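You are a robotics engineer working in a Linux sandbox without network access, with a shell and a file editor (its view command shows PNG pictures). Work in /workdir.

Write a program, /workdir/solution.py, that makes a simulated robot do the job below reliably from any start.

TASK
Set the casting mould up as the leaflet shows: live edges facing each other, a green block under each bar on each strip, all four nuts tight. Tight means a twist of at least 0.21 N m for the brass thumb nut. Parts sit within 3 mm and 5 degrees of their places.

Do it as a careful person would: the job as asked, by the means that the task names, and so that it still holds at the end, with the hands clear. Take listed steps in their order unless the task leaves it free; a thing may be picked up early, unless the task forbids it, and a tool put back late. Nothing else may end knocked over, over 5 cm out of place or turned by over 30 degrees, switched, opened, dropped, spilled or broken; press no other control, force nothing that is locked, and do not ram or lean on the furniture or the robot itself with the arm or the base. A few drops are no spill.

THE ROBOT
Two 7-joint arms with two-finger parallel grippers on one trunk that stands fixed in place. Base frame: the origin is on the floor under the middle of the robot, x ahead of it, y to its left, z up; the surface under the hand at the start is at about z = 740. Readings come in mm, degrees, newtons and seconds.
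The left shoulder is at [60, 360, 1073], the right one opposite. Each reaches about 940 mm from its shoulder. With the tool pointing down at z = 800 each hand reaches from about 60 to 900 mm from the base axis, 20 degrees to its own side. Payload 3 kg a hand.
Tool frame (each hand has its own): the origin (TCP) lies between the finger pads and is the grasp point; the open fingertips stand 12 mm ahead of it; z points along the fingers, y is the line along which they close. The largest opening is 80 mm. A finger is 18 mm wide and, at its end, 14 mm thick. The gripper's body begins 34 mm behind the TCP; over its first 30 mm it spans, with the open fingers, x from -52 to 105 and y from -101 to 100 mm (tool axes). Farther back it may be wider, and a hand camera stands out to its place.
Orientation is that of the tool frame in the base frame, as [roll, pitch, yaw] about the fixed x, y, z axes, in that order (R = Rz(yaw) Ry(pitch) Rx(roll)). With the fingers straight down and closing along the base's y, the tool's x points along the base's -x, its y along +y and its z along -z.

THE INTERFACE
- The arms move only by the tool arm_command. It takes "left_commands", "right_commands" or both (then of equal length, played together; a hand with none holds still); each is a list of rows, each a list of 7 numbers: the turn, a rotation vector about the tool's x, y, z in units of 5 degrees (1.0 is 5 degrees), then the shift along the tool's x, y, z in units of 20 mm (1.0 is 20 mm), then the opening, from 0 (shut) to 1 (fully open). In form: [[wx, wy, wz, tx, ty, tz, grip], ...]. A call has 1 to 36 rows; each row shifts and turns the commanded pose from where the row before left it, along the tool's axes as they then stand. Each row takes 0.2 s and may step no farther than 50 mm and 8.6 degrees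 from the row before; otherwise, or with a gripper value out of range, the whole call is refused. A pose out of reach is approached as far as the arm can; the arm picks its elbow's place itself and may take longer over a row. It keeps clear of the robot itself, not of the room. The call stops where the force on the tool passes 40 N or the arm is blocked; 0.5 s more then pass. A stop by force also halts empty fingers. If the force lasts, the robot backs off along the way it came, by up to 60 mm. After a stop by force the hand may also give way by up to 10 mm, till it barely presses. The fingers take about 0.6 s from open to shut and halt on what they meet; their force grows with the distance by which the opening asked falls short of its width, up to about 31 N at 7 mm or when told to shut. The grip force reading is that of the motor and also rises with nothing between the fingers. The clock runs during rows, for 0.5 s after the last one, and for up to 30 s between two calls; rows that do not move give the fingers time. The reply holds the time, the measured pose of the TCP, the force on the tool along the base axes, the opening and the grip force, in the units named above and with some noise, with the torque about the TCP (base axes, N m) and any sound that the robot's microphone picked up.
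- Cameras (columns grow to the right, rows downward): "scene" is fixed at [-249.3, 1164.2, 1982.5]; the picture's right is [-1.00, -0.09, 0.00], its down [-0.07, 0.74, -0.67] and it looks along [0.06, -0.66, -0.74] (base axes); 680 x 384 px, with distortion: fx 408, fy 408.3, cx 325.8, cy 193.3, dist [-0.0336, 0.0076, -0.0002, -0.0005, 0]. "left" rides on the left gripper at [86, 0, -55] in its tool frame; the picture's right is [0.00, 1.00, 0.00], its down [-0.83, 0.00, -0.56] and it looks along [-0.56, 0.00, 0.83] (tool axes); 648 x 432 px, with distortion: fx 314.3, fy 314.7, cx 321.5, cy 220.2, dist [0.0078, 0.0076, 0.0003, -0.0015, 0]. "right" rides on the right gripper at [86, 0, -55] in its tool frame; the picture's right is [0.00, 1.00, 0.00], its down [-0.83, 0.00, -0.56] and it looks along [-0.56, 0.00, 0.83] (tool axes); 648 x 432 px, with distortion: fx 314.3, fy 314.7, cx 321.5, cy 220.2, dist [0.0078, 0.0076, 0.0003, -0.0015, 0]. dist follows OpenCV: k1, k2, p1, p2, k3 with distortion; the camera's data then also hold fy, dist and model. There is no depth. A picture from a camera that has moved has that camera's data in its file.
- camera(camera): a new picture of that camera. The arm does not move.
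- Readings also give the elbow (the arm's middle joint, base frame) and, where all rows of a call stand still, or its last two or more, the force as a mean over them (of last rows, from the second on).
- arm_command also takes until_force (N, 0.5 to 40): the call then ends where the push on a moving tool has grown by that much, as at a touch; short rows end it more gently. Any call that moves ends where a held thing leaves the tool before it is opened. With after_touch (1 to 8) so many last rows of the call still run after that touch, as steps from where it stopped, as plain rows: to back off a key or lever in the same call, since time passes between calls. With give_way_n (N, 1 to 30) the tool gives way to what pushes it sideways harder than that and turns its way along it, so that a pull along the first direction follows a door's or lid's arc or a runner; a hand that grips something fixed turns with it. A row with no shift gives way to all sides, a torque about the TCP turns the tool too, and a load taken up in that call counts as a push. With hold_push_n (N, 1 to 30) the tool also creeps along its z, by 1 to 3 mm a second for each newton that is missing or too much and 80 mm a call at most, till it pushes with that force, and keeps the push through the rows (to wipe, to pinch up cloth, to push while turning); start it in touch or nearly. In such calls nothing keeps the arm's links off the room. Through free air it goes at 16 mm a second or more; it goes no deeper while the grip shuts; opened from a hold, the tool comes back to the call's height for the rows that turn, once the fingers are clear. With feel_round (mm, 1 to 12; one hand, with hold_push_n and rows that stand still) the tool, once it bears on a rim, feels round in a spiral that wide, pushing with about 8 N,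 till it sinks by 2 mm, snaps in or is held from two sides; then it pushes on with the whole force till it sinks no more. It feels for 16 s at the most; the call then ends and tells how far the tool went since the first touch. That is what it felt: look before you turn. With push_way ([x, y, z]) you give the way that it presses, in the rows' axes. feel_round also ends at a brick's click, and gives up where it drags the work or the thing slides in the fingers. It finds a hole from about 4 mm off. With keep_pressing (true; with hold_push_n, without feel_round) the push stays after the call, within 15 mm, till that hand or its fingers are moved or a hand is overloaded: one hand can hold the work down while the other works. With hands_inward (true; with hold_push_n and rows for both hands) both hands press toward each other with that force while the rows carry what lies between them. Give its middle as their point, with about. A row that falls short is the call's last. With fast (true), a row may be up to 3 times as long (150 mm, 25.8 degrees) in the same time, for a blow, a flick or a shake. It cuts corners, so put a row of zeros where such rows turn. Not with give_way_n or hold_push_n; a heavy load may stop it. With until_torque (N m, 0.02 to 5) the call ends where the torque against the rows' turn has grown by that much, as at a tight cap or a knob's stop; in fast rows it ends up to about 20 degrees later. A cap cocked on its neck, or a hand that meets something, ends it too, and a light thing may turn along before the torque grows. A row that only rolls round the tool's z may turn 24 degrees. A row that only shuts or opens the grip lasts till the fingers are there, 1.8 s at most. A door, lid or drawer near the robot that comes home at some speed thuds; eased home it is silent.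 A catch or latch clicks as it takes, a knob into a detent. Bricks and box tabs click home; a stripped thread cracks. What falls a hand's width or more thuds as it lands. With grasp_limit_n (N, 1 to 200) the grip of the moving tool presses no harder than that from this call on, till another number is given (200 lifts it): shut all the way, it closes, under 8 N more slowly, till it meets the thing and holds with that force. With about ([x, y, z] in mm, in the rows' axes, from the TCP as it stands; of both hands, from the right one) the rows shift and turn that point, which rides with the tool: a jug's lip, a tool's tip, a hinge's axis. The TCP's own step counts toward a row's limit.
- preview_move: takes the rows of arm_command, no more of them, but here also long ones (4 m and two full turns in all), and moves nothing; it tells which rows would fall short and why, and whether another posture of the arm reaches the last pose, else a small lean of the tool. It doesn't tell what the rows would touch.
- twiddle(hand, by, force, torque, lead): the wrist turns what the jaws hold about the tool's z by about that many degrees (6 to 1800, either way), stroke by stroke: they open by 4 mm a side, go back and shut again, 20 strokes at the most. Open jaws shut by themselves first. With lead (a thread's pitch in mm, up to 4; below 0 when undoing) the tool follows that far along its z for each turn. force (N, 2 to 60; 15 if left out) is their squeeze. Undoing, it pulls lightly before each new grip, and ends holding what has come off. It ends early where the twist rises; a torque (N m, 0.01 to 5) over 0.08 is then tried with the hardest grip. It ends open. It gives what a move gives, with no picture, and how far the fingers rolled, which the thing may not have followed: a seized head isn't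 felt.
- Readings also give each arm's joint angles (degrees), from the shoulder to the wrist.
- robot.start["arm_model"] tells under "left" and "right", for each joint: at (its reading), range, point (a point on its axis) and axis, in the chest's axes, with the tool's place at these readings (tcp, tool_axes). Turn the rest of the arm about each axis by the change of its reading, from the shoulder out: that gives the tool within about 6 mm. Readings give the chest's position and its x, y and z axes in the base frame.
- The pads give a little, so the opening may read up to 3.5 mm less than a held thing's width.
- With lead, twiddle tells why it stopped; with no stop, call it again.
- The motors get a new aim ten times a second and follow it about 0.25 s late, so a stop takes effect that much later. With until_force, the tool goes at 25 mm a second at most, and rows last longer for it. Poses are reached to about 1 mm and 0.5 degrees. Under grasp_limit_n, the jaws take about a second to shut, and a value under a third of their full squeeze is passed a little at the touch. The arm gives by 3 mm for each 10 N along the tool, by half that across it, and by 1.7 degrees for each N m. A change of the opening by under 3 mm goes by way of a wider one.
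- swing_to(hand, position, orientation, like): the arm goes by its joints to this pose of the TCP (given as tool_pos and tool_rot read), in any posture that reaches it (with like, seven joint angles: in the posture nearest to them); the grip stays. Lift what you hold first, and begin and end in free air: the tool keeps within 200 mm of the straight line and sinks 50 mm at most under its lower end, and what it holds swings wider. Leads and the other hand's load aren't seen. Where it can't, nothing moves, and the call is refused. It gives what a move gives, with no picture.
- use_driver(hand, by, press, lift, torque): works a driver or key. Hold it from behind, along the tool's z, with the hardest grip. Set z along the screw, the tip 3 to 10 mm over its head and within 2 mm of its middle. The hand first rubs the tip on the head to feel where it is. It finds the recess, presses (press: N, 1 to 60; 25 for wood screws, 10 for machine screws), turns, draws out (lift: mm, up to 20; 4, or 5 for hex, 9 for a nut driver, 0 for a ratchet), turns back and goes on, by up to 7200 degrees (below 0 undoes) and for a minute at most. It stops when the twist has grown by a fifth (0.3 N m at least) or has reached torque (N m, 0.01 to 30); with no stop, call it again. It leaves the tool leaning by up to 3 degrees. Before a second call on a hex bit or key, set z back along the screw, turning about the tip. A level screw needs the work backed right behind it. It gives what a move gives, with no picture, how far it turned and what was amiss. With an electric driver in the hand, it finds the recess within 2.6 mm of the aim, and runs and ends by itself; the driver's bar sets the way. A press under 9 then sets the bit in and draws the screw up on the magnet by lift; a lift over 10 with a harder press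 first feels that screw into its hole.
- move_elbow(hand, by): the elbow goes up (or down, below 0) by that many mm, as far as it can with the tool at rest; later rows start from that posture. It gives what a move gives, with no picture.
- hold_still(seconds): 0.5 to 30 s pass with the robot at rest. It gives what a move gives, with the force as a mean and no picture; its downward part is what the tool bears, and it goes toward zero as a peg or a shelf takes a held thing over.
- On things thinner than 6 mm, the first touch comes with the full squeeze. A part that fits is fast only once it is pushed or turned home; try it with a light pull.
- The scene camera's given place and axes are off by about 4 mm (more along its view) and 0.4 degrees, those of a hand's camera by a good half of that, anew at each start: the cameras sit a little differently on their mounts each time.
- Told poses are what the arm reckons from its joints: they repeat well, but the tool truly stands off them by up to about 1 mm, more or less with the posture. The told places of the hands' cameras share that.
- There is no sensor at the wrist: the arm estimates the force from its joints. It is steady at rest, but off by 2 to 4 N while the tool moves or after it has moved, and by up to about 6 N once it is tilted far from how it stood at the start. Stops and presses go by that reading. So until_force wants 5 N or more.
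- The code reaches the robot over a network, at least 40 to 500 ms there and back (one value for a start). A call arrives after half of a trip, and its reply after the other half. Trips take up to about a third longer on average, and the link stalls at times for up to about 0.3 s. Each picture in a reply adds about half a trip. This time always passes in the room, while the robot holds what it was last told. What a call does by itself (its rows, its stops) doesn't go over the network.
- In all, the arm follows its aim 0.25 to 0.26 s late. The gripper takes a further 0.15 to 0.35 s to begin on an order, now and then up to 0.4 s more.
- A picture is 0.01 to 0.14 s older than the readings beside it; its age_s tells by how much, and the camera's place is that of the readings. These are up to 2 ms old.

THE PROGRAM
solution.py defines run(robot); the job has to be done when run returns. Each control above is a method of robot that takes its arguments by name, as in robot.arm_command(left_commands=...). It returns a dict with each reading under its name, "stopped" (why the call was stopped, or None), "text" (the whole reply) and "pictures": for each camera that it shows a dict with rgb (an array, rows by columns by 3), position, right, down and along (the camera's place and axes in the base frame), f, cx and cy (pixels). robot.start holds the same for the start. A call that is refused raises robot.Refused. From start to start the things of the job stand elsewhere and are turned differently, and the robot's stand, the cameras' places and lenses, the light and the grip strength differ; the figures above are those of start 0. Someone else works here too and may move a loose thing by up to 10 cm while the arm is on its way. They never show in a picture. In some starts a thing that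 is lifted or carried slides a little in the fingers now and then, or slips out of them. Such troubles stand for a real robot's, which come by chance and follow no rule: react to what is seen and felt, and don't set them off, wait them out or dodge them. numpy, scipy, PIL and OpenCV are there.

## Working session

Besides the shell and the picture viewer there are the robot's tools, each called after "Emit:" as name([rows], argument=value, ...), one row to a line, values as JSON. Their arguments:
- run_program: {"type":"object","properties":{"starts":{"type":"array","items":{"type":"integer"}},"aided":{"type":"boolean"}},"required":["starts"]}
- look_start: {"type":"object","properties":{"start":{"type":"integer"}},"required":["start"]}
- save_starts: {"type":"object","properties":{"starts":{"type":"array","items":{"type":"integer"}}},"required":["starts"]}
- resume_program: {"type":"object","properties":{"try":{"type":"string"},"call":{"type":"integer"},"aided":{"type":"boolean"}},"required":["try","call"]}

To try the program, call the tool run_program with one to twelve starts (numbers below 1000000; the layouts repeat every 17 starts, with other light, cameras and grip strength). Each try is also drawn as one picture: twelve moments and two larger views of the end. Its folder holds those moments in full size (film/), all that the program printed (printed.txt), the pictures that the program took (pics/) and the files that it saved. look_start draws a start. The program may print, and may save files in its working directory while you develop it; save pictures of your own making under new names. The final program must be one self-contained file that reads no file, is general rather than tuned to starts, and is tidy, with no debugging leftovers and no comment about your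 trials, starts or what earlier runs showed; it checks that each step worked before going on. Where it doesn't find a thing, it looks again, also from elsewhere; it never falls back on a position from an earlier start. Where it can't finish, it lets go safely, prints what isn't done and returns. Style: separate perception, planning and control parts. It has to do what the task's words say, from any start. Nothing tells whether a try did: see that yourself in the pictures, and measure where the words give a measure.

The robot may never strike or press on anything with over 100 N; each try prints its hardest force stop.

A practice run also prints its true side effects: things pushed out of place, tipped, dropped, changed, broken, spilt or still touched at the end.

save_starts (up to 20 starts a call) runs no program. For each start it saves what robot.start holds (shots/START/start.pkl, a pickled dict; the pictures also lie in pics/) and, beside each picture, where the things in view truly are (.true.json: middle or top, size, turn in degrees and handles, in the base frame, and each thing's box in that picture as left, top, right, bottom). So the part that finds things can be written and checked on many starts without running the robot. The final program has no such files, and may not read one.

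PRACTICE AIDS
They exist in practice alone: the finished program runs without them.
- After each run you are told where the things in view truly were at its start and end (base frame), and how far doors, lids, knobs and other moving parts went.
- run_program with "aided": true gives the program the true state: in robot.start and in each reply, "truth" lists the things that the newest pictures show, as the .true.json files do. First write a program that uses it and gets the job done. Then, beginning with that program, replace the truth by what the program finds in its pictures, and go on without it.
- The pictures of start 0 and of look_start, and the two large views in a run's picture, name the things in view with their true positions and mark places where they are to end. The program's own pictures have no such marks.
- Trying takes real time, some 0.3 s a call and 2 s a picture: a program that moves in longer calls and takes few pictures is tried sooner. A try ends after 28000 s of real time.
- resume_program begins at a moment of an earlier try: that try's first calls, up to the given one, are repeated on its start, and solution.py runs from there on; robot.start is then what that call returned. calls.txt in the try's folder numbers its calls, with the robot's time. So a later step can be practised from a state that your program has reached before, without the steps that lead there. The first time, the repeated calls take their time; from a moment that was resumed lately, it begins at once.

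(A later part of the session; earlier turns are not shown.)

View /tmp/fail.png

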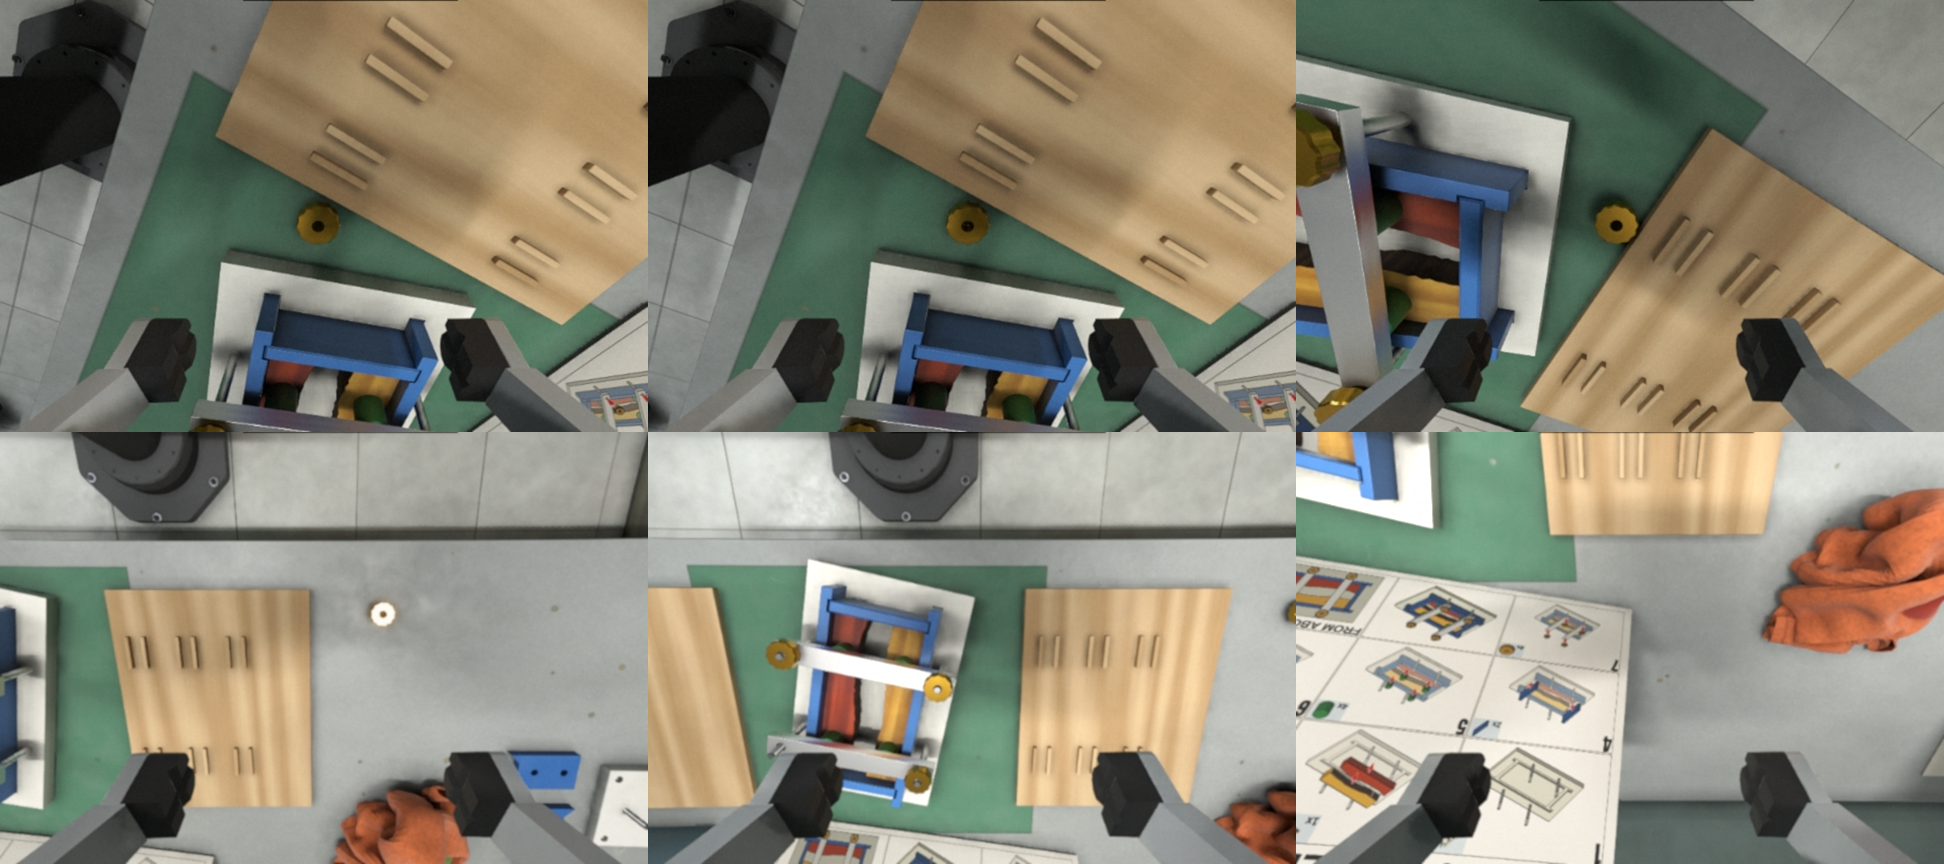

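View /tmp/sheet0.png

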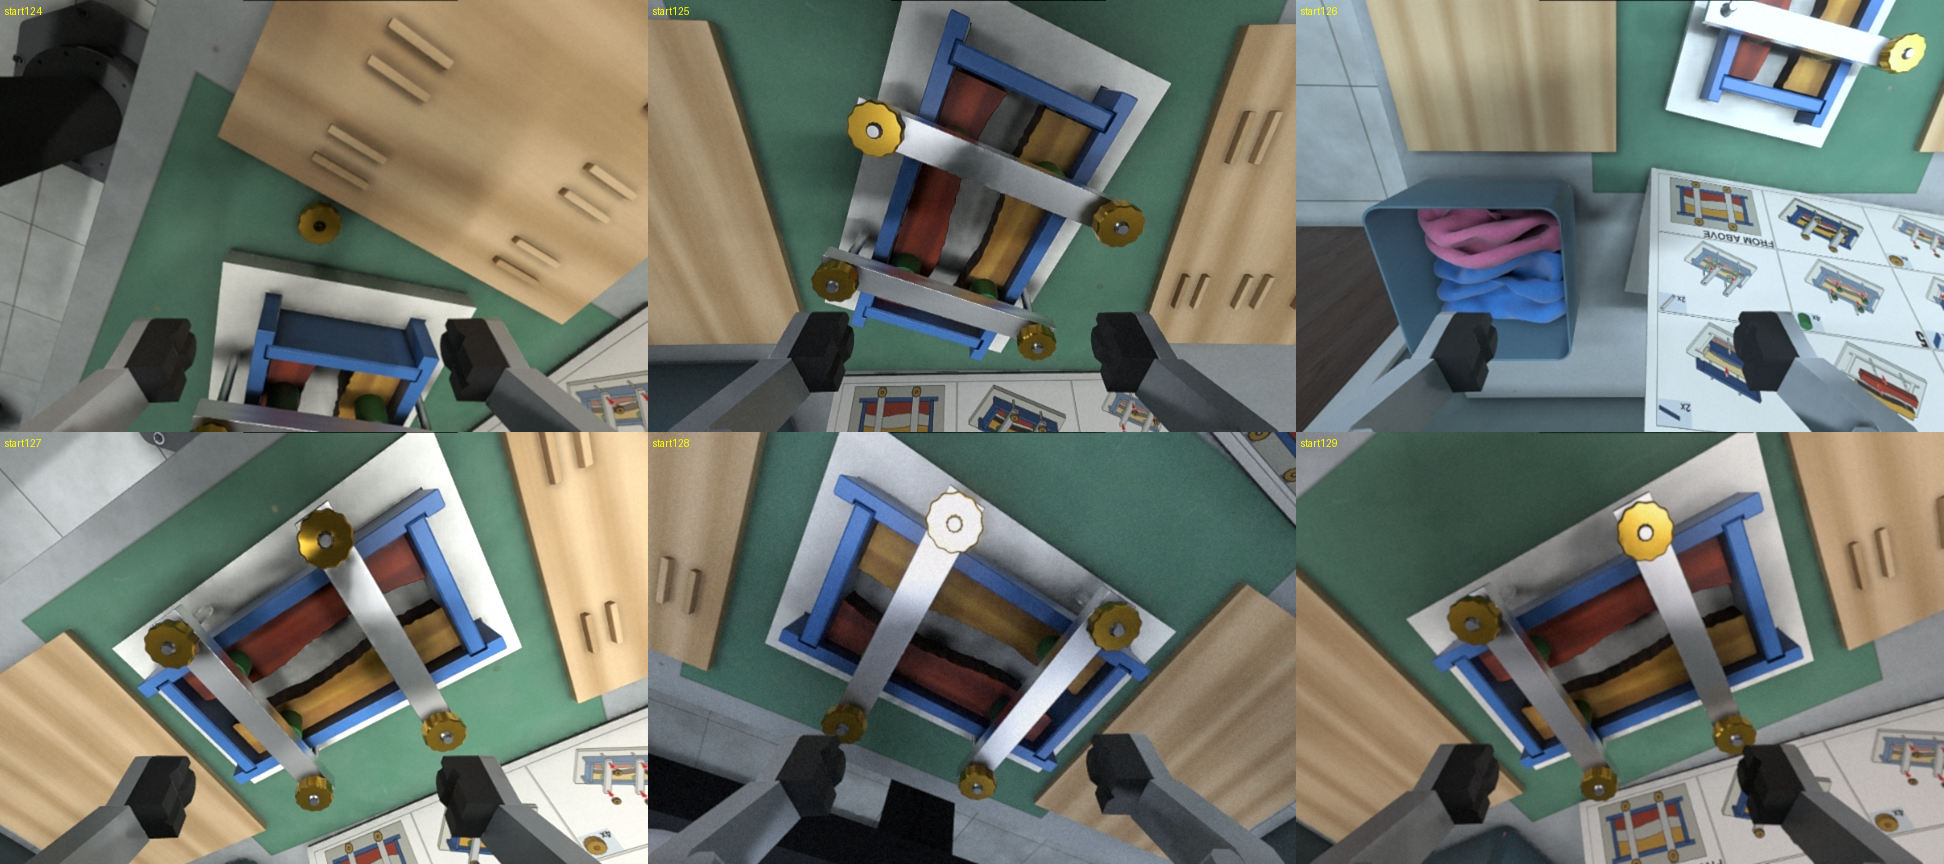

